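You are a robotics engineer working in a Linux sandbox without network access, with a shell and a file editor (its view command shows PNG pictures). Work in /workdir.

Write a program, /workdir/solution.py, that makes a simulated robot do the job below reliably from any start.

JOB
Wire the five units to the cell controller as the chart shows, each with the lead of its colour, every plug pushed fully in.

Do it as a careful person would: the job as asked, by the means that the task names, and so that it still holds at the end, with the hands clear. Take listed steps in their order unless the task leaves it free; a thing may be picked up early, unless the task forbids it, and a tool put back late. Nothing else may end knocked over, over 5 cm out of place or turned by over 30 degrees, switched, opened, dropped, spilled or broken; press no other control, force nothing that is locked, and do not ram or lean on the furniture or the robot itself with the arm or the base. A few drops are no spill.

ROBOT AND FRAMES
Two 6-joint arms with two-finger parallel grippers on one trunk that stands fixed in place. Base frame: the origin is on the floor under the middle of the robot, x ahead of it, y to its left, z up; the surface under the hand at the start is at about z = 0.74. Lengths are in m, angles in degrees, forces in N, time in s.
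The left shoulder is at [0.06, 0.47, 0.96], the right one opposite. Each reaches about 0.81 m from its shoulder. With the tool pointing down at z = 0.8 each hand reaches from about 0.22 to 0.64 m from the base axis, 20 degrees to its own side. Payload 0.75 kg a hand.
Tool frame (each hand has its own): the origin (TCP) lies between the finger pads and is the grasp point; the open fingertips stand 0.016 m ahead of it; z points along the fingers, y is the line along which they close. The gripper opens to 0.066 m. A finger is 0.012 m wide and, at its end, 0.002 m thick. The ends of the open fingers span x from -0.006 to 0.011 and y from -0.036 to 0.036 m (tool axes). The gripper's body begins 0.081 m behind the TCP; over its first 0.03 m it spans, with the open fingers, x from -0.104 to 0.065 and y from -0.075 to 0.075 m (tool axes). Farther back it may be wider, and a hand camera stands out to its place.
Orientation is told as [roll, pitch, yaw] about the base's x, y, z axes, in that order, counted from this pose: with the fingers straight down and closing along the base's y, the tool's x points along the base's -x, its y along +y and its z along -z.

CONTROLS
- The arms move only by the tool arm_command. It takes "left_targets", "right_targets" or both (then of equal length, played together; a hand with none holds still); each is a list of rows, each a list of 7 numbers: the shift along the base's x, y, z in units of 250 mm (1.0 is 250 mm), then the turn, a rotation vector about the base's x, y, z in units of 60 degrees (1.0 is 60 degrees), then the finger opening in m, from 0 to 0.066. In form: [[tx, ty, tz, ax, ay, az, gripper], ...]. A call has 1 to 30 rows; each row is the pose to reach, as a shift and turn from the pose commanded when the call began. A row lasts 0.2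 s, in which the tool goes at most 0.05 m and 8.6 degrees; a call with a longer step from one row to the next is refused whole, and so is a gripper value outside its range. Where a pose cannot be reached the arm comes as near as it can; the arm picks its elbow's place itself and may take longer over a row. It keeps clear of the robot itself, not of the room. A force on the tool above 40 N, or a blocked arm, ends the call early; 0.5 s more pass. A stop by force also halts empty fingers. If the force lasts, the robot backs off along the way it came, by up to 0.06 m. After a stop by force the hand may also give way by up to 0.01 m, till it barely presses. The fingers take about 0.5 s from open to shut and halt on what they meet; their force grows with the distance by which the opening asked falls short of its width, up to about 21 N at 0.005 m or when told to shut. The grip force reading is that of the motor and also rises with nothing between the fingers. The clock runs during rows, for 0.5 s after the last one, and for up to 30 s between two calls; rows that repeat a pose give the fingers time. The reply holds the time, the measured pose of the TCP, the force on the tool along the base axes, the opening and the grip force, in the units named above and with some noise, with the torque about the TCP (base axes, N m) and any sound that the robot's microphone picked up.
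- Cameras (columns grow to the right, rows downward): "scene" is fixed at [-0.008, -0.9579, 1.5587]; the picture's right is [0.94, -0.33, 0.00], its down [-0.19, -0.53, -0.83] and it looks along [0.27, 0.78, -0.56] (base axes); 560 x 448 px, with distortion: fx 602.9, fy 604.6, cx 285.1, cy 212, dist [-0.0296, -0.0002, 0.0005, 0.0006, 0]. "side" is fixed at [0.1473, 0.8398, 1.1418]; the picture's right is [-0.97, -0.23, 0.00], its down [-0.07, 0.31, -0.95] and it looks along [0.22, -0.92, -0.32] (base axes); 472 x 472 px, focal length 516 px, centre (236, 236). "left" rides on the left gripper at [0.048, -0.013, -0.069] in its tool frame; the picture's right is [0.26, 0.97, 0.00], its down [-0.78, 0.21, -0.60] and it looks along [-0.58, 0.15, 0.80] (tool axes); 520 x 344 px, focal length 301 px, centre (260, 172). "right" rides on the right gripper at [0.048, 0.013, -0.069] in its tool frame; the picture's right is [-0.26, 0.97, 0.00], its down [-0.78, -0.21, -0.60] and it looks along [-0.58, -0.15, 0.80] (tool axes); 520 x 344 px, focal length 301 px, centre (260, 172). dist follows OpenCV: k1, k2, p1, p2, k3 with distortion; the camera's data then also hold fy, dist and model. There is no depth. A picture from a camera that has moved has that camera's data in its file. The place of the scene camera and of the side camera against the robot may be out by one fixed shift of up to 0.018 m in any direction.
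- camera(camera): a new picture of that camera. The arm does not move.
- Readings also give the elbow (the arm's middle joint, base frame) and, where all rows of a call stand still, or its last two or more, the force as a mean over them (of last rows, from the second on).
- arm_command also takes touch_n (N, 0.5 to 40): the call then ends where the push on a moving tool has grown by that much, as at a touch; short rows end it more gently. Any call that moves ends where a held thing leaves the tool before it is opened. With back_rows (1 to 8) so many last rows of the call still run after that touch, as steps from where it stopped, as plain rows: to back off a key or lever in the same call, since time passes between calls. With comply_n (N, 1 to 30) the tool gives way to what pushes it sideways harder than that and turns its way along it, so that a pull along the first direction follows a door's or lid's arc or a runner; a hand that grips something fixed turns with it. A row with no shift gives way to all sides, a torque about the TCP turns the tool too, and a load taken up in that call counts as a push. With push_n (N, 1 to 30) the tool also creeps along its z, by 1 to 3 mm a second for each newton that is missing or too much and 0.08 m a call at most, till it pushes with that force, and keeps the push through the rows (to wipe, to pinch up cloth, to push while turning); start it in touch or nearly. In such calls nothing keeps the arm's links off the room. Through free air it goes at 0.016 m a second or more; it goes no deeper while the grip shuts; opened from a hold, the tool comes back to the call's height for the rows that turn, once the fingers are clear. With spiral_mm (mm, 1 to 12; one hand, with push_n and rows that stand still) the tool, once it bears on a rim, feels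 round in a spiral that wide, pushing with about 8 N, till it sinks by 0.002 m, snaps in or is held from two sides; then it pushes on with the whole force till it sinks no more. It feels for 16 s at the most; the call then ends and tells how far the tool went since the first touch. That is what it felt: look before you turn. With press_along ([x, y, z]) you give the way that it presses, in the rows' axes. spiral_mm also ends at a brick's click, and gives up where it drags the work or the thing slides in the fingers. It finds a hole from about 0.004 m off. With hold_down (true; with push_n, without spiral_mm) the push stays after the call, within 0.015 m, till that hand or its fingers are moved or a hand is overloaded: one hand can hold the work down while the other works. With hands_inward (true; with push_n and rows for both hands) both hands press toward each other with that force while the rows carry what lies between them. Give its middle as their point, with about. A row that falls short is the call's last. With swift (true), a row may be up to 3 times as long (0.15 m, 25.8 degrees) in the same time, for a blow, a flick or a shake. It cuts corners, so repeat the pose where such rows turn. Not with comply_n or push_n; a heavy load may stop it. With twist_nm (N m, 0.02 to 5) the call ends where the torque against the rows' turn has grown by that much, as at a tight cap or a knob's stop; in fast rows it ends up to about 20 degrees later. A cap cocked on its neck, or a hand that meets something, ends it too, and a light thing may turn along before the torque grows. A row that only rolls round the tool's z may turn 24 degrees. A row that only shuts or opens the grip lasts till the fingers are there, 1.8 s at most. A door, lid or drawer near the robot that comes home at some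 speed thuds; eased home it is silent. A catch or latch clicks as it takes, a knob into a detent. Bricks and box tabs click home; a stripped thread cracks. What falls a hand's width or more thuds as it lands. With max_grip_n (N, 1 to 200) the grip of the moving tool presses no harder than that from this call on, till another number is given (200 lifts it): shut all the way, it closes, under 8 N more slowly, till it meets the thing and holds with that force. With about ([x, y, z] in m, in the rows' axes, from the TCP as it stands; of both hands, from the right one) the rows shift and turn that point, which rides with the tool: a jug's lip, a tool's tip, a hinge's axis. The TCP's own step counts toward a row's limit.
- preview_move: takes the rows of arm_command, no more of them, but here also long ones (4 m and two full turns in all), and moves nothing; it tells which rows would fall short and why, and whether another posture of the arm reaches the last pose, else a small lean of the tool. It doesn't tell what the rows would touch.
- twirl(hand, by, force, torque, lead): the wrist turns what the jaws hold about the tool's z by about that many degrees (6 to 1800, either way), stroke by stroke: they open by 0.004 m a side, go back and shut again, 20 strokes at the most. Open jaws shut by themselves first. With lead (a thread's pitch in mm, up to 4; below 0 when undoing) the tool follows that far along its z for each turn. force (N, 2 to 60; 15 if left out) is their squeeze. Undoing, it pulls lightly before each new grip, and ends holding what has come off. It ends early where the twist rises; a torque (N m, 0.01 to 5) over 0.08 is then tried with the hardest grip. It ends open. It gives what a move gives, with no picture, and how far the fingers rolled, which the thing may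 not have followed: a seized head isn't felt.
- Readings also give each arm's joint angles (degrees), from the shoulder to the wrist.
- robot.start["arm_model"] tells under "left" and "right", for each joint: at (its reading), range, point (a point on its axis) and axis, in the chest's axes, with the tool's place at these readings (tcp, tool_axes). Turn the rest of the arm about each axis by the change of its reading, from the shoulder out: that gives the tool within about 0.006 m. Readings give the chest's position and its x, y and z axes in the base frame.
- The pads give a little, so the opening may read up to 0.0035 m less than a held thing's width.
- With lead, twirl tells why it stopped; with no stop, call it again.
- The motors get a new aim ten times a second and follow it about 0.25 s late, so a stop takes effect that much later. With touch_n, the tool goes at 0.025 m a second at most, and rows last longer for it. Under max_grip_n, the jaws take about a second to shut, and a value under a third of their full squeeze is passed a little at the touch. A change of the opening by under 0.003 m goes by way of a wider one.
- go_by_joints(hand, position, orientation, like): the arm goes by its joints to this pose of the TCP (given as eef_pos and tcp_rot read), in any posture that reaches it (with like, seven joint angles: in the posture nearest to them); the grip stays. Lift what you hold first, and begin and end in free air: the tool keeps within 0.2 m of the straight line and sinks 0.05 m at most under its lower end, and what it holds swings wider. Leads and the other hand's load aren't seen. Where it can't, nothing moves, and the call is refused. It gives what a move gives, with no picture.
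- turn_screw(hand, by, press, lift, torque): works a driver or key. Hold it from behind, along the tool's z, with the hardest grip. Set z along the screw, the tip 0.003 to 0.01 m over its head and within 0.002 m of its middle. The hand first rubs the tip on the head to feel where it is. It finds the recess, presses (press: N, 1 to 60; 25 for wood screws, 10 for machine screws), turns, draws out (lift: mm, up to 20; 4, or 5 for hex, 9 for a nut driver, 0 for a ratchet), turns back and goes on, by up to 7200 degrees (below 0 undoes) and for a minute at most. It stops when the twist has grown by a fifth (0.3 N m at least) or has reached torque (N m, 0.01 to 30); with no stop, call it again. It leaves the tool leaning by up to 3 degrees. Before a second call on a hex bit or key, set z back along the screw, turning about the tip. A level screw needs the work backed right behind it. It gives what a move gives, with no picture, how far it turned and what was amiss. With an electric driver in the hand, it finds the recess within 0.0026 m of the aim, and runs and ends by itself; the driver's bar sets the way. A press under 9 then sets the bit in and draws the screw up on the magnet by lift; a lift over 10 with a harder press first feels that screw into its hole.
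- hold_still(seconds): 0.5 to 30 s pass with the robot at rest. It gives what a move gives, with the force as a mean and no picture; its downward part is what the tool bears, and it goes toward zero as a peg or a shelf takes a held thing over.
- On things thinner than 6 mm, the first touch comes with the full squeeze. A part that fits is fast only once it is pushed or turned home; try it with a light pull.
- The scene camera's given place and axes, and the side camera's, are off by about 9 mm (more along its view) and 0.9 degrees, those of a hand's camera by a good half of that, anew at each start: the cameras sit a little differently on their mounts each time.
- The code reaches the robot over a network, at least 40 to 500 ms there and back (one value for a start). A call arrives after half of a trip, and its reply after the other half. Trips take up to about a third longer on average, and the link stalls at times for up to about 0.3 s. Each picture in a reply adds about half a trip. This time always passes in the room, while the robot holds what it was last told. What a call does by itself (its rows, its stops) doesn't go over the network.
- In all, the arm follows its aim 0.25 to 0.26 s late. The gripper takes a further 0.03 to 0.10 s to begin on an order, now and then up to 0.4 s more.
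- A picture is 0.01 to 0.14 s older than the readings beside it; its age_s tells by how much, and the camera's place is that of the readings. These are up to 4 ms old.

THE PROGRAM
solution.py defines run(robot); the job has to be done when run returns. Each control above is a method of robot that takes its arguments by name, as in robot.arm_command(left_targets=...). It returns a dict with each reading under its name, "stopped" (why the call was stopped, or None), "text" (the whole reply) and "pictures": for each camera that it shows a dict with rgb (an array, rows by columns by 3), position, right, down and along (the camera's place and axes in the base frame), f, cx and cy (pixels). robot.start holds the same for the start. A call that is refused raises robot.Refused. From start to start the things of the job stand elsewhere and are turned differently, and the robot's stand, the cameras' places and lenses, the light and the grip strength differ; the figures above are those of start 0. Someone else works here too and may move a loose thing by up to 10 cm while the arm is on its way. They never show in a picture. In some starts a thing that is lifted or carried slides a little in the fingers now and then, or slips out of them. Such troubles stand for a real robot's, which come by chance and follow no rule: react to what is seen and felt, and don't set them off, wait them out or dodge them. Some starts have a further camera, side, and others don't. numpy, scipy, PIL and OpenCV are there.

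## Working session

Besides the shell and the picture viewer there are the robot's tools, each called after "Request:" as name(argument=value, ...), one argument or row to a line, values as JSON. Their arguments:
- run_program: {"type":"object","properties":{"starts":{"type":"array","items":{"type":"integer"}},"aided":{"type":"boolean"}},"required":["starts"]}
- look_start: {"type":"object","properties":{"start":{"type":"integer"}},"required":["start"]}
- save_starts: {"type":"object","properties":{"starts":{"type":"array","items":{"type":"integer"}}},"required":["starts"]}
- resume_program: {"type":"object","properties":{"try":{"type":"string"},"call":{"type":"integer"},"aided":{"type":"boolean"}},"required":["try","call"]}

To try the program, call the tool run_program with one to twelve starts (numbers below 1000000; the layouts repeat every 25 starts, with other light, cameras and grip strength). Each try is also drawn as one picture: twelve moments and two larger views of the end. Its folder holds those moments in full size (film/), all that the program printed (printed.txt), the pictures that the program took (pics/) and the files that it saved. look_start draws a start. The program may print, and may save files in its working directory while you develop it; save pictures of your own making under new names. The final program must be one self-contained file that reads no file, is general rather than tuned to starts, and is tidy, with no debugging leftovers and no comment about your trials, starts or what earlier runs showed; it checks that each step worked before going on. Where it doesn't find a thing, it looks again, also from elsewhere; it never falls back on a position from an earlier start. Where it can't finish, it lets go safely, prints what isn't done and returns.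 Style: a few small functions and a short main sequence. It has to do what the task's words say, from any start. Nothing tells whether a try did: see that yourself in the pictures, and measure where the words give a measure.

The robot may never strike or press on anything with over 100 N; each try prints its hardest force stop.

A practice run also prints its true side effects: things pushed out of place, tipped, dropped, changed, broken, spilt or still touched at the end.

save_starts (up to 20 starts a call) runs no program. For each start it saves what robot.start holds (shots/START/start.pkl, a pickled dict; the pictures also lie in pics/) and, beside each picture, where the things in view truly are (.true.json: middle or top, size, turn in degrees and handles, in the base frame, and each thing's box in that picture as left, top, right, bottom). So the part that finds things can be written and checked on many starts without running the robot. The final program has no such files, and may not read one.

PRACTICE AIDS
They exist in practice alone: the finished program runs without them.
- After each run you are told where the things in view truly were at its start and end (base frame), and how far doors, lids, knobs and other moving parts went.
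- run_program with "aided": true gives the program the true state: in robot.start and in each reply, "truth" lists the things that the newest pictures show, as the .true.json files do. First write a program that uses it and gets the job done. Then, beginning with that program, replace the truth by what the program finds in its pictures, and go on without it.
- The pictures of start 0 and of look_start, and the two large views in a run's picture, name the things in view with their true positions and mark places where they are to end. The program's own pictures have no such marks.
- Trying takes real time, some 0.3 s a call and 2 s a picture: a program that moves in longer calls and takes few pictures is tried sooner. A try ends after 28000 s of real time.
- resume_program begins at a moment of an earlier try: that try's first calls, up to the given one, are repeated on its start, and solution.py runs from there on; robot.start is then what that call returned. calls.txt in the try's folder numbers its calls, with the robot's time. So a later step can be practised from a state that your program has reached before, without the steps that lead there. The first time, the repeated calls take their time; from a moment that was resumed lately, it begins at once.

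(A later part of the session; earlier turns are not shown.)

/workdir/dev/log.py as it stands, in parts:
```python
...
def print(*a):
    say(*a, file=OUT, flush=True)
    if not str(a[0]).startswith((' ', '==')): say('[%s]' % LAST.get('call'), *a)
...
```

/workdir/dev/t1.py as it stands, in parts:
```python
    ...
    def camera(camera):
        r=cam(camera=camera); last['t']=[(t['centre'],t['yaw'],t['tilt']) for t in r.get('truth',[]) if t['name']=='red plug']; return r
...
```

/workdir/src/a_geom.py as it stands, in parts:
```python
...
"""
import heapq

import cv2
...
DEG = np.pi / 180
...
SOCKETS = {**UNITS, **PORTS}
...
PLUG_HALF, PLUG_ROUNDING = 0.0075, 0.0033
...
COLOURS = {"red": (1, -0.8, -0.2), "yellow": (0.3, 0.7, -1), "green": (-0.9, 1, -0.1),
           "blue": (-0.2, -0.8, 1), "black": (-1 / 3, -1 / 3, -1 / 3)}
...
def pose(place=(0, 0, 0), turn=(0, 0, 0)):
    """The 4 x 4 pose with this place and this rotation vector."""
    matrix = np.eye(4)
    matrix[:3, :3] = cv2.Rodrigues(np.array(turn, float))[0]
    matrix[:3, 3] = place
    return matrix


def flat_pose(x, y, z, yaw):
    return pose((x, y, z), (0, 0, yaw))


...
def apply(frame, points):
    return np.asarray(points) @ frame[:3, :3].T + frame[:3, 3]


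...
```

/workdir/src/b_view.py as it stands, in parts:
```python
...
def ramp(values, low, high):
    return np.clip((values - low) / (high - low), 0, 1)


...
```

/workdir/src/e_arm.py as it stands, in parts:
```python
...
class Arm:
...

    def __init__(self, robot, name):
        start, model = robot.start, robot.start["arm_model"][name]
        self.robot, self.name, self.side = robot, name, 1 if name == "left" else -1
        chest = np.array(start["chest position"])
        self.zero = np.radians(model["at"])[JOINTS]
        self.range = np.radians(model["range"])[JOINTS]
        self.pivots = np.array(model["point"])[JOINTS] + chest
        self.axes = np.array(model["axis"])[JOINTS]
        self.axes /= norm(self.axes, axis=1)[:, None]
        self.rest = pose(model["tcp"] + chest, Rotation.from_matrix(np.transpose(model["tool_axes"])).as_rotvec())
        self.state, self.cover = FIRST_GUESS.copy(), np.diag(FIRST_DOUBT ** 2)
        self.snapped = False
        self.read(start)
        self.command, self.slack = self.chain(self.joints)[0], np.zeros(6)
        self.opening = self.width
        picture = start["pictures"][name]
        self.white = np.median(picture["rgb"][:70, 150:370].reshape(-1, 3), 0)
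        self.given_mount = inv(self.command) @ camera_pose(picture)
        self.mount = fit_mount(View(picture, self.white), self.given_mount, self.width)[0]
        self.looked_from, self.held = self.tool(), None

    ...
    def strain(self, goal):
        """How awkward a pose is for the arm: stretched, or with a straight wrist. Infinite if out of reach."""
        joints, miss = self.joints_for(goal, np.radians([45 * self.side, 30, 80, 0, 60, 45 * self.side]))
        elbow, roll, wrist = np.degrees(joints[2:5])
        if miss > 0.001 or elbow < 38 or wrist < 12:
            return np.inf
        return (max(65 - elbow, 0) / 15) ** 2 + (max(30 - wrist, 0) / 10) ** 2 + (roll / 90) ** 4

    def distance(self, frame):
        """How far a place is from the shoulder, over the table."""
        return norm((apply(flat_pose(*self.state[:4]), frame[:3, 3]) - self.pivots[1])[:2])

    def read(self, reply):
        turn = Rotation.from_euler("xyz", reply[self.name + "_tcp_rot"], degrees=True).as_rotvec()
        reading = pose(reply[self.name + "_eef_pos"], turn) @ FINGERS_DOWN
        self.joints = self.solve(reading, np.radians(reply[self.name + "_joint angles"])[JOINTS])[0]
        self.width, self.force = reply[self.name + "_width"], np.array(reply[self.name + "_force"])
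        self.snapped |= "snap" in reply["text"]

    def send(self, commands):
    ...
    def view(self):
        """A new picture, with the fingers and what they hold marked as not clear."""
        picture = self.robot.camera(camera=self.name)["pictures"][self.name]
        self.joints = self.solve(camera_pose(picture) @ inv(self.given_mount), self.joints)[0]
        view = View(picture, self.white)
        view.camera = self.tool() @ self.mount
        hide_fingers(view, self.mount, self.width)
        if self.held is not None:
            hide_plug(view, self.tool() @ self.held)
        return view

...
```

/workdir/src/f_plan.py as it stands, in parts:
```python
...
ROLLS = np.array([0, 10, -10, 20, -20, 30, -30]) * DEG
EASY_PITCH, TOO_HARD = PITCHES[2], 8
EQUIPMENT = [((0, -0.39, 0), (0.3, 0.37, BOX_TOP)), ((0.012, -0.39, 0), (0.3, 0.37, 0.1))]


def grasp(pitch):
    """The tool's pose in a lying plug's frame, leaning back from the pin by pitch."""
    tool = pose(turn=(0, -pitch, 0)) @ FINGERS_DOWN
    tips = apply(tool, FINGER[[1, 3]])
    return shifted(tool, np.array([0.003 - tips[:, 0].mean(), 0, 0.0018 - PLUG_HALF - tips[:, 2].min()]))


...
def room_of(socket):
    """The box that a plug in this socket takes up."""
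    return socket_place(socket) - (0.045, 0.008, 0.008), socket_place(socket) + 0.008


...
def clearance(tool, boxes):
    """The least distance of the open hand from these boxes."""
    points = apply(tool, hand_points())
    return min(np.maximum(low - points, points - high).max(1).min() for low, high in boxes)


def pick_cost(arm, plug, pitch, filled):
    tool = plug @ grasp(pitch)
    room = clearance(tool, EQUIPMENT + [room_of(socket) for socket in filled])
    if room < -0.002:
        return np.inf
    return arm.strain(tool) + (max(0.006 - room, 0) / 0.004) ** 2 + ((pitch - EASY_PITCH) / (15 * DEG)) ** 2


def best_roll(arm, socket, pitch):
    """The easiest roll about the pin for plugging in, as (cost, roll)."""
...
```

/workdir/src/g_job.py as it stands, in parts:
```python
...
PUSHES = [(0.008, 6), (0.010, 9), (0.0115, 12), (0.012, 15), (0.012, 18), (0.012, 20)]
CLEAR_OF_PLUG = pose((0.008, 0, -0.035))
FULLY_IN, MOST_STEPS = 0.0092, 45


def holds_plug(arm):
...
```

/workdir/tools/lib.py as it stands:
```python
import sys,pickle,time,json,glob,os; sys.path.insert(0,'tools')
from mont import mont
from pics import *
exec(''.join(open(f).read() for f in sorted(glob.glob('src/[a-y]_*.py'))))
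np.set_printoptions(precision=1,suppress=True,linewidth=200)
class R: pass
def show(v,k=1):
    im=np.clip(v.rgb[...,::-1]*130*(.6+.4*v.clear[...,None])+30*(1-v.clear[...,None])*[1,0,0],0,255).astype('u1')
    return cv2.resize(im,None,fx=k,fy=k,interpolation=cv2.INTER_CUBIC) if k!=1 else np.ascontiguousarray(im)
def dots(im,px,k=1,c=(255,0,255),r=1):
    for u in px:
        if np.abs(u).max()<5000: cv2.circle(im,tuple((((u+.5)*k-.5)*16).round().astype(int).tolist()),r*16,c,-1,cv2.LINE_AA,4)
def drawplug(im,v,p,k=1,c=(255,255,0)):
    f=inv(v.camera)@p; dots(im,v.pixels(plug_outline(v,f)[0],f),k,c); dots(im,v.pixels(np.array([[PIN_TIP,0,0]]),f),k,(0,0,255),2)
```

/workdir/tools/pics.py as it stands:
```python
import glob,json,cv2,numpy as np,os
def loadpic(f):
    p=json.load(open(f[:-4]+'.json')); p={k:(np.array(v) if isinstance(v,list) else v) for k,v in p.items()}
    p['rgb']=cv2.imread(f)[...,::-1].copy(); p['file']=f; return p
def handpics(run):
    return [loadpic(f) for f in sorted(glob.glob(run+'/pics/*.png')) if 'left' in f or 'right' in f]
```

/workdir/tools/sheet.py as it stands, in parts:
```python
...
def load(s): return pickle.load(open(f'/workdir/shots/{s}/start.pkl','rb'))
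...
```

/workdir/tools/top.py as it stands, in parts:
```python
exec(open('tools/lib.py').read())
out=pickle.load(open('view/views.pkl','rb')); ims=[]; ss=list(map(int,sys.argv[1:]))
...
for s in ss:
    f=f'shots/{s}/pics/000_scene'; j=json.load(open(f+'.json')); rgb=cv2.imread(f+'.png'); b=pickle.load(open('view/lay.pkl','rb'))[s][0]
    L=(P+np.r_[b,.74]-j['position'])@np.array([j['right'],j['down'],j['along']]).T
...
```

```bash
cd /workdir; python - <<'EOF'
def sub(f,a,b):
    s=open(f).read(); assert s.count(a)==1,(f,a,s.count(a)); open(f,'w').write(s.replace(a,b))
sub('src/e_arm.py','''    def __init__(self, robot, name):
        start, model = robot.start, robot.start["arm_model"][name]
        self.robot, self.name, self.side = robot, name, 1 if name == "left" else -1
''','''    def __init__(self, robot, name, sounds):
        start, model = robot.start, robot.start["arm_model"][name]
        self.robot, self.name, self.sounds = robot, name, sounds
        self.side = 1 if name == "left" else -1
''')
sub('src/e_arm.py','''        self.snapped = False
''','')
sub('src/e_arm.py','''        self.snapped |= "snap" in reply["text"]
''','''        self.listen(reply)

    def listen(self, reply):
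        self.sounds += str(reply.get("heard") or "").replace(",", " ").split()
''')
sub('src/e_arm.py','''        picture = self.robot.camera(camera=self.name)["pictures"][self.name]
''','''        reply = self.robot.camera(camera=self.name)
        picture = reply["pictures"][self.name]
        self.listen(reply)
''')
sub('src/e_arm.py','''    def distance(self, frame):
        """How far a place is from the shoulder, over the table."""
        return norm((apply(flat_pose(*self.state[:4]), frame[:3, 3]) - self.pivots[1])[:2])
''','''    def in_base(self, frame):
        """Where the origin of a pose lies in the base frame."""
        return apply(flat_pose(*self.state[:4]), frame[:3, 3])

    def stretch(self, frame):
        """A quick estimate of the strain, by the distance from the shoulder."""
        return (max(norm((self.in_base(frame) - self.pivots[1])[:2]) - 0.56, 0) / 0.05) ** 2
''')
sub('src/f_plan.py','''EASY_PITCH, TOO_HARD''','''STEEP_PITCHES = np.array([-15, 0]) * DEG
EASY_PITCH, TOO_HARD''')
sub('src/f_plan.py','''EQUIPMENT = [''','''# Down at the table, a hand's camera has to stay so far ahead in the base frame to clear the robot's body.
BODY_FRONT = 0.23
EQUIPMENT = [''')
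sub('src/f_plan.py','''    if room < -0.002:
        return np.inf
    return arm.strain(tool) + (max(0.006 - room, 0) / 0.004) ** 2 + ((pitch - EASY_PITCH) / (15 * DEG)) ** 2
''','''    if room < -0.002:
        return np.inf
    behind = BODY_FRONT - arm.in_base(tool @ CLEAR_OF_PLUG @ arm.mount)[0]
    tight = (max(0.006 - room, 0) / 0.004) ** 2 + (max(behind + 0.01, 0) / 0.008) ** 2
    return arm.strain(tool) + tight + ((pitch - EASY_PITCH) / (15 * DEG)) ** 2
''')
sub('src/f_plan.py','''

def grasp(pitch):''','''CLEAR_OF_PLUG = pose((0.008, 0, -0.035))


def grasp(pitch):''')
s=open('src/f_plan.py').read()
s+='''

# ---------------------------------------------------------------- order of work
#
# A carried plug takes its lead over all the leads that it passes. Two leads
# that have each passed over the other are hooked, and pull each other out.

LONGEST_SPAN = 0.33


def lane_cost(plug, socket):
    """How badly a lying plug would be covered by a plug in this socket and by its lead."""
    under_lead = ramp(abs(plug[1, 3] - SOCKETS[socket]), 0.04, 0.015) * ramp(plug[0, 3], -0.18, -0.1)
    return 2.5 * under_lead + 6 * (clearance(plug @ grasp(EASY_PITCH), [room_of(socket)]) < 0.008)


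def passed(places, socket, y):
    """The sockets whose plugs are passed when this socket's plug is carried sideways to y."""
    low, high = sorted((places[socket], y))
    return [name for name, place in places.items() if low < place < high]


def first_move(wiring, plugs, over, extra):
    """Search for the order of moves that tangles the leads least; gives its first socket and the y to go to.

    plugs holds the lying plug for each empty socket, over the pairs of colours (upper, lower)
    so far, and extra(socket, direct) what a first move costs besides. A plug may be laid down once.
    """
    start = {name: plugs[name][1, 3] if name in plugs else SOCKETS[name] for name in wiring}
    mates = {name: other for name in wiring for other in wiring if other != name and wiring[other] == wiring[name]}
    lanes = {socket: {name: lane_cost(plugs[name], socket) for name in plugs if name != socket} for socket in plugs}
    exposed = {name: 0.2 + 1.3 * ramp(plugs[name][0, 3], -0.1, -0.18) for name in plugs}
    stops = {}
    for name in plugs:
        way, covered = SOCKETS[name] - start[name], any(lane.get(name, 0) > 1 for lane in lanes.values())
        stops[name] = [start[name] + share * way for share in [0.03] * covered + [0.45, 0.6] * int(abs(way) > 0.25)]
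    queue, done = [(0, (), tuple(start.items()), frozenset(over))], set()
    while True:
        cost, moves, state, over = heapq.heappop(queue)
        if (state, over) in done:
            continue
        done.add((state, over))
        places = dict(state)
        loose = {name: exposed[name] if places[name] == start[name] else 1.5
                 for name in plugs if places[name] != SOCKETS[name]}
        if not loose:
            return moves[0]
        for socket in loose:
            colour, unmoved = wiring[socket], places[socket] == start[socket]
            for y in [SOCKETS[socket]] + stops[socket] * int(unmoved):
                crossed, direct = passed(places, socket, y), y == SOCKETS[socket]
                layers = over | {(colour, wiring[name]) for name in crossed}
                hooks = sum((colour, other) in layers and (other, colour) in layers for other in COLOURS)
                step = 15 * hooks * abs(y - places[socket]) + sum(loose.get(name, 0) for name in crossed)
                step += 30 * max(abs(y - places[mates[socket]]) - LONGEST_SPAN, 0) + 0.02 * sum(loose.values())
                step += sum(lanes[socket].get(name, 0) for name in loose if places[name] == start[name]) if direct else 1
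                step += 0 if moves else extra(socket, direct)
                heapq.heappush(queue, (cost + step, moves + ((socket, y),), tuple({**places, socket: y}.items()), layers))
'''
open('src/f_plan.py','w').write(s)
EOF
cat > tools/p1.py <<'EOF'
src=open('tools/lib.py').read()
exec(src)
exec(open('src/f_plan.py').read().replace('return moves[0]','return cost,moves,len(done),over'))
LAY=pickle.load(open('view/lay.pkl','rb'))
W={'SUPPLY':'red','24 V':'red','STOP':'yellow','IN 2':'yellow','DOOR':'blue','IN 1':'blue','LAMP':'green','OUT 3':'green','HORN':'black','OUT 1':'black'}
for s in range(25):
    plugs={}
    for c in COLOURS:
        ps=sorted([p for cc,p in LAY[s][1] if cc==c],key=lambda p:-p[1,3]); ss=sorted([k for k in W if W[k]==c],key=lambda k:-SOCKETS[k])
        plugs.update(zip(ss,ps))
    t=time.time(); cost,moves,n,over=first_move(W,plugs,set(),lambda *a:0)
    nm=lambda s,c:{'black':'K'}.get(c,c[0].upper())+('1' if SOCKETS[s]==max(SOCKETS[k] for k in W if W[k]==c) else '2')
    print(s,'%.1f'%cost,n,'%.1fs'%(time.time()-t),' '.join(nm(a,W[a])+('' if y==SOCKETS[a] else '(%d)'%(y*1000)) for a,y in moves),[a+'-'+b for a,b in over if (b,a) in over and a<=b],flush=True)
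EOF
timeout 550 python tools/p1.py
```

```text
0 8.5 23975 12.6s R2 Y1(89) K2(-49) K1 Y2 G1 G2 K2 B2(54) B1(324) R1 Y1 B1 B2 []
1 7.4 16589 8.0s R2 G2 Y1 K1 Y2 G1 K2 B2(3) R1 B1 B2 ['red-yellow']
2 12.6 78770 38.9s R2 Y1(72) B2(48) K1(52) B1 Y2 G1 G2 K2 B2 R1 Y1 K1 ['blue-yellow', 'black-yellow']
3 8.8 14155 4.5s R2 Y1 G1 G2 K2(-44) K1 Y2 K2 B2(67) B1 B2 R1 ['red-yellow']
4 6.4 12310 5.6s R2 K1 Y1(78) Y2 G1 G2 K2 B2(-29) B1 B2 R1 Y1 []
5 6.2 6436 2.7s K1 Y1(92) Y2 B2(71) R1 Y1 G1 G2 K2 R2 B1 B2 []
6 7.2 9347 4.1s R2 Y1 G2 G1 K2(-57) K1 Y2 K2 B2(50) B1 B2 R1 ['red-yellow']
7 9.2 32310 14.8s R2 K1 Y1(67) Y2 G1 G2 B2(51) B1(320) R1 Y1 B1 K2 B2 []
8 14.6 69675 32.4s K2(-208) Y1(-44) K1 K2 R2 B2(-22) B1 R1 Y1 Y2 G1 B2 G2 ['black-yellow']
9 7.1 15138 9.9s K1 Y1(87) Y2 G1 G2 K2 B1(323) B2(56) R1 Y1 R2 B1 B2 []
10 7.8 25456 15.5s G2 R2 Y1(66) G1 K2(-177) K1 Y2 K2 B2(56) R1 Y1 B1 B2 []
11 7.9 38483 22.3s G2 R2 R1 Y1(77) K2(-31) K1 Y2 Y1 G1 K2 B2(51) B1 B2 []
12 9.3 46458 29.2s Y1(71) K2(-55) K1 Y2 G1 G2 K2 B2(10) R1 R2 Y1 B1 B2 []
13 8.8 11137 4.8s R2 Y1(86) Y2 K2(-78) G1 G2 K1 K2 B2(47) B1 B2 R1 Y1 []
14 7.5 9669 5.8s R2 K1 Y1(76) Y2 B1(334) B2(65) R1 Y1 B1 G1 G2 K2 B2 []
15 9.2 28055 14.7s G2 K2(-195) Y1(93) Y2 K1 K2 R2 G1 B2(46) B1 B2 R1 Y1 []
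16 9.1 18397 8.4s R2 G2 K1 Y1(88) Y2 G1 K2 B2(41) B1 B2 R1 Y1 []
17 8.7 16675 8.7s R2 Y1(47) K2(-51) K1 Y2 G1 G2 K2 B2(2) R1 Y1 B1 B2 []
18 11.8 74156 41.3s Y1(104) K2(-39) K1 Y2 G1 G2 K2 B2(46) B1 B2 R1 Y1 R2 []
19 8.1 12073 5.5s R2 K1 B2(-21) B1 R1 Y1(74) Y2 Y1 K2(-75) G1 G2 K2 B2 []
20 8.4 14558 7.7s K1 Y1(82) Y2 G1 G2 K2 B2(46) B1 B2 R1 R2 Y1 []
21 15.0 57631 29.2s Y1(90) K2(-29) K1 R2(30) Y2 G1 G2 K2 B1(316) R1 B2(54) Y1 B1 R2 B2 []
22 12.8 28361 13.5s R2 K2(-211) Y1(50) K1(62) Y2 K1 B2(-15) R1 Y1 B1 B2 G1(-253) G2 K2 G1 []
23 11.9 33141 18.3s K2(-115) K1 R2 Y1(82) Y2 G1 G2 K2 B2(45) B1 B2 R1 Y1 []
24 9.5 7830 3.6s R2 Y1(84) B2(45) B1 R1 K2(-69) K1 Y2 Y1 G1 G2 K2 B2 []
```

```bash
cd /workdir; python - <<'EOF'
s=open('src/f_plan.py').read()
i=s.index('LONGEST_SPAN = 0.33')
s=s[:i]+'''LONGEST_SPAN, STOP_COST, SWEPT_COST, HOOK_COST = 0.33, 1.0, 4.0, 12.0


def lane_cost(plug, socket):
    """How badly a lying plug would be covered by a plug in this socket and by its lead."""
    under_lead = ramp(abs(plug[1, 3] - SOCKETS[socket]), 0.035, 0.012) * ramp(plug[0, 3], -0.18, -0.1)
    return float(2 * under_lead + 6 * (clearance(plug @ grasp(EASY_PITCH), [room_of(socket)]) < 0.008))


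def passed(places, socket, y):
    """The sockets whose plugs are passed when this socket's plug is carried sideways to y."""
    low, high = sorted((places[socket], y))
    return [name for name, place in places.items() if low < place < high]


class Order:
    """The search for the order of moves that tangles the leads least.

    A move takes a plug into its socket or, once, to a stop on the table.
    plugs holds the lying plug for each empty socket.
    """

    def __init__(self, wiring, plugs):
        self.wiring, self.plugs = wiring, plugs
        self.start = {name: float(plugs[name][1, 3]) if name in plugs else SOCKETS[name] for name in wiring}
        self.mate = {name: other for name in wiring for other in wiring
                     if other != name and wiring[other] == wiring[name]}
        self.lanes = {socket: {name: lane_cost(plugs[name], socket) * (name != socket) for name in plugs}
                      for socket in plugs}
        self.stops = {name: self.stops_for(name) for name in plugs}

    def stops_for(self, name):
        """Where a plug may wait: just past the other socket of its lead, or beside a lane that it is in."""
        y, socket, other = self.start[name], SOCKETS[name], SOCKETS[self.mate[name]]
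        past = other + np.copysign(0.06, socket - other)
        stops = [past] if min(y, socket) + 0.02 < past < max(y, socket) - 0.02 else []
        if any(lane[name] > STOP_COST for lane in self.lanes.values()):
            stops.append(y + np.copysign(0.002, socket - y))
        return stops

    def move(self, places, over, socket, y):
        """The cost of a move, and the pairs of colours (upper, lower) after it."""
        colour, crossed = self.wiring[socket], passed(places, socket, y)
        over = over | {(colour, self.wiring[name]) for name in crossed}
        hooks = sum((other, colour) in over for upper, other in over if upper == colour)
        cost = HOOK_COST * hooks * abs(y - places[socket])
        cost += 30 * max(abs(y - places[self.mate[socket]]) - LONGEST_SPAN, 0)
        for name in self.plugs:
            if places[name] == self.start[name]:
                cost += self.lanes[socket][name] * (y == SOCKETS[socket]) + 0.1 * (name in crossed)
            elif places[name] != SOCKETS[name]:
                cost += SWEPT_COST * (name in crossed) + 0.1
        return cost + STOP_COST * (y != SOCKETS[socket]), over

    def best(self, over):
        """The cheapest list of moves, each a socket and the y that its plug goes to."""
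        queue, done = [(0, [], tuple(self.start.items()), frozenset(over))], set()
        while True:
            cost, moves, state, over = heapq.heappop(queue)
            places = dict(state)
            loose = [name for name in self.plugs if places[name] != SOCKETS[name]]
            if not loose:
                return moves
            if (state, over) not in done:
                done.add((state, over))
                for name in loose:
                    for y in [SOCKETS[name]] + (self.stops[name] if places[name] == self.start[name] else []):
                        step, layers = self.move(places, over, name, y)
                        after = tuple({**places, name: y}.items())
                        heapq.heappush(queue, (cost + step, moves + [(name, y)], after, layers))
'''
open('src/f_plan.py','w').write(s)
EOF
sed -i "s/replace('return moves\[0\]'/replace('return moves'/; s/first_move(W,plugs,set(),lambda \*a:0)/Order(W,plugs).best(set())/" tools/p1.py; timeout 550 python tools/p1.py
```

```text
0 14.3 38239 24.0s R2 Y1(84) K1(26) Y2 G1 G2 K2 K1 B2(15) B1(330) R1 Y1 B1 B2 ['black-yellow']
1 5.1 3083 1.6s R2 G2 Y1 K1 Y2 G1 K2 B2(15) B1 B2 R1 ['red-yellow']
2 9.9 24107 13.9s R2 Y1(84) Y2 Y1 G1 G2 K2 K1 B2(15) B1 B2 R1 ['red-yellow', 'black-yellow']
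3 7.0 5822 2.8s R2 G1 G2 K2(-37) K1 K2 Y1 Y2 B2(15) B1 B2 R1 ['red-yellow', 'black-yellow']
4 11.5 29193 16.1s R2 K1 B2(15) B1 R1 Y1(84) Y2 Y1 G1 G2 K2 B2 []
5 6.2 5948 4.0s K1 Y1(84) Y2 Y1 G1 G2 K2 B2(15) R1 R2 B1 B2 ['red-yellow']
6 7.1 9062 5.3s R2 G2 G1 K2(-84) K1 K2 Y1 Y2 B2(15) B1 B2 R1 ['red-yellow', 'black-yellow']
7 6.9 7465 4.1s R2 K1 Y1(84) Y2 Y1 G1 G2 K2 B2(15) B1 B2 R1 ['red-yellow']
8 10.0 6354 3.2s Y1 K2(-84) K1 Y2 G1 G2 K2 R2 B2(15) B1 B2 R1 ['red-yellow']
9 6.2 7561 4.4s R2 K1 Y1(84) Y2 Y1 G1 G2 K2 B2(15) B1 B2 R1 ['red-yellow']
10 12.7 17501 10.9s R2 G2 Y1(84) G1 K1(31) Y2 K2 K1 B2(15) R1 Y1 B1 B2 ['black-yellow']
11 8.4 10710 7.2s R2 G2 R1 Y1(84) Y2 Y1 G1 K2 K1 B2(15) B1 B2 ['black-yellow']
12 13.0 22983 14.9s Y1(84) K2(-84) K1 Y2 Y1 G1 G2 K2 B2(15) R1 R2 B1 B2 ['red-yellow']
13 11.1 10836 5.5s R2 Y1(84) Y2 B2(15) Y1 K2(-71) K1 G1 G2 K2 B1 B2 R1 ['red-yellow']
14 5.1 2966 1.6s R2 K1 Y1(84) Y2 Y1 G1 G2 K2 B2(15) B1 B2 R1 ['red-yellow']
15 18.5 67259 41.3s G2 K2(-84) K1 K2 R2 Y1(84) Y2 G1 B2(15) B1 B2 R1 Y1 ['black-yellow']
16 6.5 5912 2.5s R2 G2 K1 Y1(84) Y2 Y1 G1 K2 B2(15) B1 B2 R1 ['red-yellow']
17 13.9 13831 6.5s R2 Y1(84) K2(-84) K1 Y2 K2 G1 B2(15) R1 Y1 B1 B2 G2 []
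18 16.4 154712 111.8s B2(15) B1 R1 R2 Y1 K1(30) Y2 G1 G2 K2 B2 K1 ['black-yellow']
19 7.3 8638 4.4s R2 K1 Y1(84) Y2 Y1 K2 B2(15) B1 B2 G1 G2 R1 ['red-yellow']
20 11.6 19635 9.7s K1 Y1(84) Y2 Y1 G1 G2 K2 B2(15) B1 B2 R1 R2 ['red-yellow']
21 15.9 51093 29.8s Y1(84) K2(-84) K1 Y2 K2 B2(15) B1(321) R1 Y1 R2 B1 B2 G1 G2 []
22 13.2 13633 6.6s R2 Y1(84) K2(-84) K1 Y2 G1 G2 K2 B2(15) R1 Y1 B1 B2 []
23 11.6 24511 13.6s Y1 K2(-84) K1 Y2 G1 K2 R2 B2(15) B1 B2 G2 R1 ['red-yellow']
24 10.5 8099 3.3s R2 Y1(84) K2(-84) K1 Y2 Y1 K2 G1 B2(15) B1 B2 G2 R1 ['red-yellow']
```

```bash
cd /workdir; python - <<'EOF'
s=open('src/f_plan.py').read()
i=s.index('LONGEST_SPAN, STOP_COST')
s=s[:i]+'''LONGEST_SPAN = 0.33


def lane_cost(plug, socket):
    """How badly a lying plug would be covered by a plug in this socket and by its lead."""
    under_lead = ramp(abs(plug[1, 3] - SOCKETS[socket]), 0.035, 0.012) * ramp(plug[0, 3], -0.18, -0.1)
    return 2 * under_lead + 6 * (clearance(plug @ grasp(EASY_PITCH), [room_of(socket)]) < 0.008)


def passed(places, socket):
    """The sockets whose plugs are passed when this socket's plug is carried to it; places holds each plug's y."""
    low, high = sorted((places[socket], SOCKETS[socket]))
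    return [name for name, y in places.items() if low < y < high]


def mate_of(wiring, socket):
    return next(name for name in wiring if name != socket and wiring[name] == wiring[socket])


def lead_order(wiring, places):
    """The order of the leads in which the shortest ways are gone by leads that are hooked."""
    def tangle(colours):
        at = {name: SOCKETS[name] if abs(y - SOCKETS[name]) < 0.1 else y for name, y in places.items()}
        over, cost = set(), 0
        for socket in sorted(at, key=lambda name: colours.index(wiring[name])):
            colour, others = wiring[socket], {wiring[name] for name in passed(at, socket)} - {wiring[socket]}
            over |= {(colour, other) for other in others}
            cost += abs(at[socket] - SOCKETS[socket]) * sum((other, colour) in over for other in others)
            at[socket] = SOCKETS[socket]
        return cost

    return min(permutations(COLOURS), key=tangle)


def next_move(wiring, order, plugs, settled):
    """The socket whose plug is moved next, and the y near which it is laid down; None to plug it in.

    plugs holds the lying plug for each empty socket; those in settled are not put aside again.
    """
    places = {name: plugs[name][1, 3] if name in plugs else SOCKETS[name] for name in wiring}

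    def drags(name):
        mate = mate_of(wiring, name)
        return mate in plugs and abs(SOCKETS[name] - places[mate]) > LONGEST_SPAN

    def trails(name):
        return mate_of(wiring, name) in passed(places, name)

    colour = min((wiring[name] for name in plugs), key=order.index)
    own = [name for name in plugs if wiring[name] == colour]
    ys = [y for name in own for y in (places[name], SOCKETS[name])]
    # Plugs that this lead would cover go in first, if their own way passes no other lead.
    early = [name for name in plugs if name not in own and min(ys) - 0.03 < places[name] < max(ys) + 0.03
             and not drags(name) and all(wiring[other] == wiring[name] for other in passed(places, name))]
    socket = min(early or own, key=lambda name: (trails(name), drags(name), abs(places[name] - SOCKETS[name])))
    mate = mate_of(wiring, socket)
    for waiting, other, needed in ((mate, socket, trails(socket)), (socket, mate, drags(socket))):
        if needed and waiting in plugs and waiting not in settled:
            return waiting, SOCKETS[other] + np.copysign(0.06, SOCKETS[waiting] - SOCKETS[other])
    for name in plugs:
        if name != socket and lane_cost(plugs[name], socket) > (5 if name in settled else 1):
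            return name, places[name] + np.copysign(0.03, SOCKETS[name] - places[name])
    return socket, None
'''
open('src/f_plan.py','w').write(s)
s=open('src/a_geom.py').read().replace('import heapq\n','from itertools import permutations\n'); open('src/a_geom.py','w').write(s)
EOF
cat > tools/p1.py <<'EOF'
exec(open('tools/lib.py').read())
LAY=pickle.load(open('view/lay.pkl','rb'))
W={'SUPPLY':'red','24 V':'red','STOP':'yellow','IN 2':'yellow','DOOR':'blue','IN 1':'blue','LAMP':'green','OUT 3':'green','HORN':'black','OUT 1':'black'}
L=lambda c:{'black':'K'}.get(c,c[0].upper())
for s in range(25):
    plugs={}
    for c in COLOURS:
        ps=sorted([p for cc,p in LAY[s][1] if cc==c],key=lambda p:-p[1,3]); ss=sorted([k for k in W if W[k]==c],key=lambda k:-SOCKETS[k])
        plugs.update(zip(ss,ps))
    order=lead_order(W,{k:p[1,3] for k,p in plugs.items()}); settled=set(); out=[]
    nm=lambda s:L(W[s])+('1' if SOCKETS[s]>SOCKETS[mate_of(W,s)] else '2')
    while plugs:
        k,y=next_move(W,order,plugs,settled)
        if y is None: del plugs[k]; out.append(nm(k))
        else: out.append(nm(k)+'(%d>%d)'%(plugs[k][1,3]*1000,y*1000)); plugs[k]=flat_pose(-.17,y,PLUG_HALF,0); settled.add(k)
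    print(s,''.join(map(L,order)),len(out),' '.join(out))
EOF
timeout 550 python tools/p1.py
```

```text
0 YGKBR 14 R2 K2(-40>-70) K1 Y1(-98>84) Y2 B2(262>232) Y1 G1(-251>-221) G2 G1 K2 B2 B1 R1
1 YGKBR 12 R2 Y1(-59>-29) K1 Y1 Y2 G2 G1 K2 B2(308>15) B1 B2 R1
2 YGKBR 14 R2 K2(-12>-84) K1 Y1(-141>84) Y2 R1(200>230) Y1 G1 G2 K2 B2(252>15) B1 B2 R1
3 YGKBR 14 R2 R1(193>223) Y1 K2(-35>-65) K1 Y2 G1(-262>-232) G2 G1 K2 B2(285>15) R1 B1 B2
4 YGKBR 14 K1 R2 Y1(-125>84) Y2 R1(166>196) B2(225>195) Y1 G1(-269>-239) G2 G1 K2 B2 B1 R1
5 YGKBR 14 K1 R1(148>178) R2 Y1(-90>84) Y2 Y1 G1(-246>-216) G2 G1 K2 B2(294>15) B1 B2 R1
6 YGKBR 12 R2 Y1 K2(-47>-77) K1 Y2 G1 G2 K2 B2(255>15) B1 B2 R1
7 YGKBR 13 R2 K2(-31>-61) K1 Y1(-153>84) Y2 Y1 G2 G1 K2 B2(257>15) B1 B2 R1
8 YGKBR 15 K1(64>34) R2 K2(3>-84) K1 Y1(-52>84) Y2 Y1 G1(-227>-197) G2 G1 K2 B2(242>15) B1 B2 R1
9 YGKBR 13 K1 R2 Y1(-103>84) Y2 Y1 G1(-258>-228) G2 G1 K2 B2(266>15) B1 B2 R1
10 YGKBR 14 R2 K2(-35>-65) K1 Y1(-156>84) G1 Y2 R1(191>221) Y1 G2 K2 B2(267>15) R1 B1 B2
11 RYGKB 14 B1(322>292) R1 R2 K2(-21>-84) K1 Y1(-127>84) Y2 Y1 G2 G1 K2 B2(258>15) B1 B2
12 RYGKB 13 R2 B2(326>296) R1 K2(-45>-75) K1 Y1(-144>84) Y2 Y1 G1 G2 K2 B2 B1
13 YGKBR 14 R2 K2(-69>-99) K1 Y1(-106>84) Y2 B2(250>220) Y1 G1(-274>-244) G2 G1 K2 B2 B1 R1
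14 YGKBR 12 K1 R2 Y1(-132>84) Y2 Y1 G1 G2 K2 B2(281>15) B1 B2 R1
15 GKYBR 15 Y1(-89>84) K2(35>5) G2 Y2(-158>-128) G1 K2 K1 R2 Y2 R1(211>241) B2(248>218) Y1 B2 B1 R1
16 YGKBR 13 R2 K2(-26>-56) K1 Y1(-101>84) Y2 Y1 G2 G1 K2 B2(239>15) B1 B2 R1
17 YGKBR 14 R2 K2(-42>-72) K1 Y1(-89>84) Y2 R1(212>242) Y1 G2 G1 K2 B2(305>15) R1 B1 B2
18 YGKBR 14 R1(157>187) R2 K2(-30>-60) K1 Y1(-62>84) Y2 B2(247>217) Y1 G1 G2 K2 B2 B1 R1
19 YGKBR 14 R2 K1 Y1(-135>84) Y2 R1(193>223) Y1 K2(-67>-97) G1 G2 K2 B2(245>15) B1 B2 R1
20 YGKBR 13 R1(173>203) R2 K1 Y1(-117>84) Y2 Y1 G2 G1 K2 B2(247>15) B1 B2 R1
21 YGKBR 15 Y1(-97>84) R2(27>57) K2(-20>-84) K1 Y2 B2(261>231) Y1 G2 G1 K2 R1(94>185) R2 B2 B1 R1
22 YGKBR 15 R2 K2(-4>-84) K1 Y1(-83>84) Y2 R1(175>205) Y1 G1(-257>-227) G2 G1 K2 B2(262>15) B1 B2 R1
23 KYGBR 15 K1(146>116) G1(-239>-209) G2 Y1(-116>84) Y2 G1 K2(77>-84) K1 K2 R2 Y1 B2(247>15) B1 B2 R1
24 YGKBR 14 R2 K2(-60>-90) K1 Y1(-110>84) Y2 Y1 G1(-231>-201) G2 G1 K2 B2(246>15) B1 B2 R1
```

```bash
cd /workdir; python - <<'EOF'
s=open('src/f_plan.py').read()
i=s.index('LONGEST_SPAN = 0.33')
s=s[:i]+'''LONGEST_SPAN, STOP_X = 0.33, -0.17


def lane_cost(plug, socket):
    """How badly a lying plug would be covered by a plug in this socket and by its lead."""
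    x, y = plug[0, 3], plug[1, 3] - SOCKETS[socket]
    under_lead = min(max((0.035 - abs(y)) / 0.023, 0), 1) * min(max((x + 0.18) / 0.08, 0), 1)
    under_plug = x - 0.015 * plug[0, 0] > -0.066 and abs(y - 0.015 * plug[1, 0]) < 0.046
    return 2 * under_lead + 6 * under_plug


def places_of(wiring, plugs):
    """The y of the plug for each socket, given those that still lie on the table."""
    return {name: plugs[name][1, 3] if name in plugs else SOCKETS[name] for name in wiring}


def passed(places, socket, y):
    """The sockets whose plugs are passed when this socket's plug is carried sideways to y."""
    low, high = sorted((places[socket], y))
    return [name for name, place in places.items() if low < place < high]


def next_move(wiring, order, plugs, moved):
    """The socket whose plug is moved next, and the y near which it is laid down; None to plug it in.

    plugs holds the lying plug for each empty socket, and moved lists those that were put aside so far.
    """
    places = places_of(wiring, plugs)
    mate = {name: other for name in plugs for other in wiring if other != name and wiring[other] == wiring[name]}
    passes = {name: passed(places, name, SOCKETS[name]) for name in plugs}
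    trails = {name: mate[name] in plugs and mate[name] in passes[name] for name in plugs}
    drags = {name: mate[name] in plugs and abs(SOCKETS[name] - places[mate[name]]) > LONGEST_SPAN for name in plugs}
    colour = min((wiring[name] for name in plugs), key=order.index)
    own = [name for name in plugs if wiring[name] == colour]
    free = [name for name in plugs if name not in own and not drags[name] and set(passes[name]) <= {mate[name]}]

    def step(socket, waiting):
        for first, second, needed in ((mate[socket], socket, trails[socket]), (socket, mate[socket], drags[socket])):
            if needed and moved.count(first) < 3:
                return first, SOCKETS[second] + np.copysign(0.06, SOCKETS[first] - SOCKETS[second])
        for name in plugs:
            if name != socket and lane_cost(plugs[name], socket) > 1 + 2 * moved.count(name):
                return step(name, waiting + [socket]) if name in own + free and name not in waiting else (name, places[name])
        return socket, None

    # Plugs that this lead would cover go in first, if their own way is free.
    ys = [y for name in own for y in (places[name], SOCKETS[name])]
    early = [name for name in free if min(ys) - 0.03 < places[name] < max(ys) + 0.03]
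    return step(min(early or own, key=lambda name: (trails[name], drags[name], abs(places[name] - SOCKETS[name]))), [])


def lead_order(wiring, plugs):
    """The order of the leads that hooks them least and needs few stops."""
    def tangle(order):
        lying, moved, over, cost = dict(plugs), [], set(), 0
        while lying:
            socket, stop = next_move(wiring, order, lying, moved)
            places, colour, y = places_of(wiring, lying), wiring[socket], SOCKETS[socket] if stop is None else stop
            over |= {(colour, wiring[name]) for name in passed(places, socket, y)}
            cost += abs(y - places[socket]) * sum((other, colour) in over for upper, other in over if upper == colour)
            del lying[socket]
            if stop is not None:
                lying[socket] = flat_pose(STOP_X, stop, PLUG_HALF, 0)
                moved.append(socket)
        return cost + 0.1 * len(moved)

    return min(permutations(COLOURS), key=tangle)
'''
open('src/f_plan.py','w').write(s)
EOF
sed -i 's/order=lead_order(W,{k:p\[1,3\] for k,p in plugs.items()}); settled=set()/t0=time.time(); order=lead_order(W,plugs); t0=time.time()-t0; settled=[]/; s/settled.add/settled.append/; s/SOCKETS\[mate_of(W,s)\]/min(SOCKETS[k] for k in W if W[k]==W[s])/; s/len(out),/"%.1fs"%t0,len(out),/' tools/p1.py; timeout 550 python tools/p1.py
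```

```text
0 YGKBR 0.2s 13 R2 K2(-40>-40) K1 Y1(-98>84) Y2 Y1 G2 G1 K2 B2(262>15) B1 B2 R1
1 YGKBR 0.2s 12 R2 Y1(-59>84) K1 Y2 Y1 G2 G1 K2 B2(308>15) B1 B2 R1
2 YGKBR 0.2s 14 R2 K2(-12>-84) K1 Y1(-141>84) Y2 R1(200>200) Y1 G1 G2 K2 B2(252>15) B1 B2 R1
3 YGKBR 0.2s 13 R2 R1(193>193) Y1 K2(-35>-35) K1 Y2 G1 G2 K2 B2(285>15) B1 B2 R1
4 YGKBR 0.2s 13 K1 R2 Y1(-125>84) Y2 B2(225>225) Y1 G1 G2 K2 B2(225>15) B1 B2 R1
5 YGKBR 0.2s 13 K1 R1(148>148) R2 Y1(-90>84) Y2 Y1 G1 G2 K2 B2(294>15) B1 B2 R1
6 YGKBR 0.2s 12 R2 Y1 K2(-47>-47) K1 Y2 G1 G2 K2 B2(255>15) B1 B2 R1
7 YGKBR 0.2s 13 R2 K2(-31>-31) K1 Y1(-153>84) Y2 Y1 G2 G1 K2 B2(257>15) B1 B2 R1
8 GKYBR 0.2s 14 G2 Y2(-117>-117) G1 K2(3>-84) K1 K2 R2 Y1(-52>84) Y2 Y1 B2(242>15) B1 B2 R1
9 YGKBR 0.2s 12 K1 R2 Y1(-103>84) Y2 Y1 G1 G2 K2 B2(266>15) B1 B2 R1
10 YGKBR 0.2s 13 R2 K2(-35>-35) K1 Y1(-156>84) G1 Y2 Y1 G2 K2 B2(267>15) B1 B2 R1
11 YGKBR 0.2s 13 R2 K2(-21>-84) K1 Y1(-127>84) Y2 Y1 G2 G1 K2 B2(258>15) B1 B2 R1
12 RYGKB 0.2s 14 R2 B2(326>326) R1 K2(-45>-45) K1 Y1(-144>84) Y2 Y1 G1 G2 K2 B2(326>15) B1 B2
13 YGKBR 0.2s 12 R2 K1 Y1(-106>84) Y2 Y1 G1 G2 K2 B2(250>15) B1 B2 R1
14 YGKBR 0.2s 12 K1 R2 Y1(-132>84) Y2 Y1 G1 G2 K2 B2(281>15) B1 B2 R1
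15 YGKBR 0.3s 15 K2(35>-84) K1 R2 Y1(-89>84) Y2 R1(211>211) B2(248>248) Y1 G2 G1 K2 B2(248>15) B1 B2 R1
16 YGKBR 0.2s 13 R2 K2(-26>-26) K1 Y1(-101>84) Y2 Y1 G2 G1 K2 B2(239>15) B1 B2 R1
17 YGKBR 0.2s 14 R2 K2(-42>-42) K1 Y1(-89>84) Y2 R1(212>212) Y1 G2 G1 K2 B2(305>15) B1 B2 R1
18 YGKBR 0.2s 15 R1(157>157) R2 K2(-30>-30) K1 Y1(-62>84) Y2 B2(247>247) Y1 G1 G2 K2 B2(247>15) B1 B2 R1
19 YGKBR 0.2s 13 R2 K1 Y1(-135>84) Y2 R1(193>193) Y1 G1 G2 K2 B2(245>15) B1 B2 R1
20 YGKBR 0.2s 13 R2 K1 Y1(-117>84) Y2 R1(173>173) Y1 G1 G2 K2 B2(247>15) B1 B2 R1
21 KYGBR 0.2s 14 G2 K2(-20>-84) K1 K2 R1(94>185) R2 Y1(-97>84) Y2 Y1 G1 B2(261>15) B1 B2 R1
22 KYGBR 0.2s 15 G1(-257>-257) G2 K2(-4>-84) K1 K2 R2 Y1(-83>84) Y2 R1(175>175) Y1 G1 B2(262>15) B1 B2 R1
23 GKBRY 0.2s 13 Y1(-116>84) Y2 G1 G2 K2(77>-84) K1 K2 R2 B2(247>15) B1 B2 R1 Y1
24 YGKBR 0.2s 13 R2 K2(-60>-60) K1 Y1(-110>84) Y2 Y1 G2 G1 K2 B2(246>15) B1 B2 R1
```

```bash
cd /workdir; python - <<'EOF'
def sub(f,a,b):
    s=open(f).read(); assert s.count(a)==1,(f,a,s.count(a)); open(f,'w').write(s.replace(a,b))
sub('src/f_plan.py','''    colour = min((wiring[name] for name in plugs), key=order.index)
    own = [name for name in plugs if wiring[name] == colour]
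    free = [name for name in plugs if name not in own and not drags[name] and set(passes[name]) <= {mate[name]}]

    def step(socket, waiting):
        for first, second, needed in ((mate[socket], socket, trails[socket]), (socket, mate[socket], drags[socket])):
            if needed and moved.count(first) < 3:
                return first, SOCKETS[second] + np.copysign(0.06, SOCKETS[first] - SOCKETS[second])
''','''    stops = {name: SOCKETS[mate[name]] + np.copysign(0.06, SOCKETS[name] - SOCKETS[mate[name]]) for name in plugs}
    colour = min((wiring[name] for name in plugs), key=order.index)
    own = [name for name in plugs if wiring[name] == colour]
    free = [name for name in plugs if name not in own and not drags[name] and set(passes[name]) <= {mate[name]}
            and not (trails[name] and passed(places, mate[name], stops[mate[name]]))]

    def step(socket, waiting):
        for name, needed in ((mate[socket], trails[socket]), (socket, drags[socket])):
            if needed and moved.count(name) < 3:
                return name, stops[name]
''')
EOF
timeout 550 python tools/p1.py | grep -E '^(8|12|15|21|22|23|1|3|6) '
```

```text
1 YGKBR 0.2s 12 R2 Y1(-59>84) K1 Y2 Y1 G2 G1 K2 B2(308>15) B1 B2 R1
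3 YGKBR 0.2s 13 R2 R1(193>193) Y1 K2(-35>-35) K1 Y2 G1 G2 K2 B2(285>15) B1 B2 R1
6 YGKBR 0.2s 12 R2 Y1 K2(-47>-47) K1 Y2 G1 G2 K2 B2(255>15) B1 B2 R1
8 YGKBR 0.3s 13 R2 Y1(-52>84) K2(3>-84) K1 Y2 Y1 G2 G1 K2 B2(242>15) B1 B2 R1
12 RYGKB 0.3s 14 R2 B2(326>326) R1 K2(-45>-45) K1 Y1(-144>84) Y2 Y1 G1 G2 K2 B2(326>15) B1 B2
15 YGKBR 0.3s 15 K2(35>-84) K1 R2 Y1(-89>84) Y2 R1(211>211) B2(248>248) Y1 G2 G1 K2 B2(248>15) B1 B2 R1
21 KYGBR 0.2s 14 G2 K2(-20>-84) K1 K2 R1(94>185) R2 Y1(-97>84) Y2 Y1 G1 B2(261>15) B1 B2 R1
22 YGKBR 0.2s 14 R2 Y1(-83>84) K2(-4>-84) K1 Y2 R1(175>175) Y1 G1 G2 K2 B2(262>15) B1 B2 R1
23 KYGBR 0.3s 14 K2(77>-84) K1 G1(-239>-239) G2 K2 R2 Y1(-116>84) Y2 Y1 G1 B2(247>15) B1 B2 R1
```

```bash
cd /workdir; sed 's/order=lead_order(W,plugs)/order=("yellow","green","black","blue","red")/' tools/p1.py > /tmp/p2.py; python /tmp/p2.py | grep -E '^(12|21|23) '
```

```text
12 YGKBR 0.0s 14 R2 K2(-45>-45) K1 B2(326>326) R1 Y1(-144>84) Y2 Y1 G1 G2 K2 B2(326>15) B1 B2
21 YGKBR 0.0s 16 Y1(-97>84) R2(27>27) K1(48>48) Y2 Y1 G2 G1 K2(-20>-84) K1 K2 R1(94>185) R2 B2(261>15) B1 B2 R1
23 YGKBR 0.0s 14 K1(146>146) R2 Y1(-116>84) Y2 Y1 G1 G2 K2(77>-84) K1 K2 B2(247>15) B1 B2 R1
```

```bash
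cd /workdir; python - <<'EOF'
s=open('src/f_plan.py').read()
i=s.index('def next_move'); j=s.index('def lead_order')
s=s[:i]+'''def next_move(wiring, order, plugs, moved):
    """The socket whose plug is moved next, and the y near which it is laid down; None to plug it in.

    plugs holds the lying plug for each empty socket, and moved lists those that were put aside so far.
    """
    places = places_of(wiring, plugs)
    way = {name: abs(places[name] - SOCKETS[name]) for name in wiring}
    mate = {name: other for name in wiring for other in wiring if other != name and wiring[other] == wiring[name]}
    stop = {name: SOCKETS[mate[name]] + np.copysign(0.06, SOCKETS[name] - SOCKETS[mate[name]]) for name in plugs}

    def trails(name):
        return mate[name] in plugs and mate[name] in passed(places, name, SOCKETS[name])

    def drags(name):
        return mate[name] in plugs and abs(SOCKETS[name] - places[mate[name]]) > LONGEST_SPAN

    def free(name):
        crossed = passed(places, name, SOCKETS[name])
        crossed += passed(places, mate[name], stop[mate[name]]) if trails(name) else []
        return way[name] < 0.2 and not drags(name) and all(way[other] < 0.1 for other in set(crossed) - {mate[name]})

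    def step(socket, waiting):
        for name, needed in ((mate[socket], trails(socket)), (socket, drags(socket))):
            if needed and moved.count(name) < 3:
                return name, stop[name]
        for name in plugs:
            if name != socket and lane_cost(plugs[name], socket) > 1 + 2 * moved.count(name):
                ready = name not in waiting and (name in own or free(name))
                return step(name, waiting + [socket]) if ready else (name, places[name])
        return socket, None

    colour = min((wiring[name] for name in plugs), key=order.index)
    own = [name for name in plugs if wiring[name] == colour]
    ys = [y for name in own for y in (places[name], SOCKETS[name])]
    # Plugs that this lead would cover go in first, if their own way is short and free.
    early = [name for name in plugs if name not in own and min(ys) - 0.03 < places[name] < max(ys) + 0.03 and free(name)]
    return step(min(early or own, key=lambda name: (trails(name), drags(name), way[name])), [])


'''+s[j:]
open('src/f_plan.py','w').write(s)
EOF
timeout 550 python tools/p1.py
```

```text
0 YGKBR 0.3s 13 R2 K2(-40>-40) K1 Y1(-98>84) Y2 Y1 G2 G1 K2 B2(262>15) B1 B2 R1
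1 YGKBR 0.2s 12 R2 Y1(-59>84) K1 Y2 Y1 G2 G1 K2 B2(308>15) R1 B1 B2
2 YGKBR 0.3s 14 R2 K2(-12>-84) K1 Y1(-141>84) Y2 R1(200>200) Y1 G1 G2 K2 B2(252>15) B1 B2 R1
3 YGKBR 0.3s 13 R2 R1(193>193) Y1 K2(-35>-35) K1 Y2 G1 G2 K2 B2(285>15) R1 B1 B2
4 YGKBR 0.3s 13 K1 R2 Y1(-125>84) Y2 B2(225>225) Y1 G1 G2 K2 B2(225>15) B1 B2 R1
5 YGKBR 0.3s 13 K1 R1(148>148) R2 Y1(-90>84) Y2 Y1 G1 G2 K2 B2(294>15) R1 B1 B2
6 YGKBR 0.3s 12 R2 Y1 K2(-47>-47) K1 Y2 G1 G2 K2 B2(255>15) B1 B2 R1
7 YGKBR 0.3s 13 R2 K2(-31>-31) K1 Y1(-153>84) Y2 Y1 G2 G1 K2 B2(257>15) B1 B2 R1
8 YGKBR 0.3s 13 R2 Y1(-52>84) K2(3>-84) K1 Y2 Y1 G2 G1 K2 B2(242>15) B1 B2 R1
9 YGKBR 0.3s 12 K1 R2 Y1(-103>84) Y2 Y1 G1 G2 K2 B2(266>15) B1 B2 R1
10 YGKBR 0.3s 13 R2 K2(-35>-35) K1 Y1(-156>84) G1 Y2 Y1 G2 K2 B2(267>15) R1 B1 B2
11 YGKBR 0.3s 13 R2 K2(-21>-84) K1 Y1(-127>84) Y2 Y1 G2 G1 K2 B2(258>15) B1 B2 R1
12 RYGKB 0.3s 14 R2 B2(326>326) R1 K2(-45>-45) K1 Y1(-144>84) Y2 Y1 G1 G2 K2 B2(326>15) B1 B2
13 YGKBR 0.3s 12 R2 K1 Y1(-106>84) Y2 Y1 G1 G2 K2 B2(250>15) B1 B2 R1
14 YGKBR 0.3s 12 K1 R2 Y1(-132>84) Y2 Y1 G1 G2 K2 B2(281>15) R1 B1 B2
15 YGKBR 0.3s 15 K2(35>-84) K1 R2 Y1(-89>84) Y2 R1(211>211) B2(248>248) Y1 G2 G1 K2 B2(248>15) B1 B2 R1
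16 YGKBR 0.3s 13 R2 K2(-26>-26) K1 Y1(-101>84) Y2 Y1 G2 G1 K2 B2(239>15) B1 B2 R1
17 YGKBR 0.3s 14 R2 K2(-42>-42) K1 Y1(-89>84) Y2 R1(212>212) Y1 G2 G1 K2 B2(305>15) R1 B1 B2
18 YGKBR 0.3s 15 R1(157>157) R2 K2(-30>-30) K1 Y1(-62>84) Y2 B2(247>247) Y1 G1 G2 K2 B2(247>15) B1 B2 R1
19 YGKBR 0.3s 13 R2 K1 Y1(-135>84) Y2 R1(193>193) Y1 G1 G2 K2 B2(245>15) B1 B2 R1
20 YGKBR 0.3s 13 R2 K1 Y1(-117>84) Y2 R1(173>173) Y1 G1 G2 K2 B2(247>15) B1 B2 R1
21 YGKBR 0.3s 14 K2(-20>-84) K1 R1(94>185) R2 Y1(-97>84) Y2 Y1 G2 G1 K2 B2(261>15) B1 B2 R1
22 YGKBR 0.3s 14 R2 Y1(-83>84) K2(-4>-84) K1 Y2 R1(175>175) Y1 G1 G2 K2 B2(262>15) R1 B1 B2
23 YGKBR 0.3s 13 K2(77>-84) K1 R2 Y1(-116>84) Y2 Y1 G1 G2 K2 B2(247>15) B1 B2 R1
24 YGKBR 0.3s 13 R2 K2(-60>-60) K1 Y1(-110>84) Y2 Y1 G2 G1 K2 B2(246>15) B1 B2 R1
```

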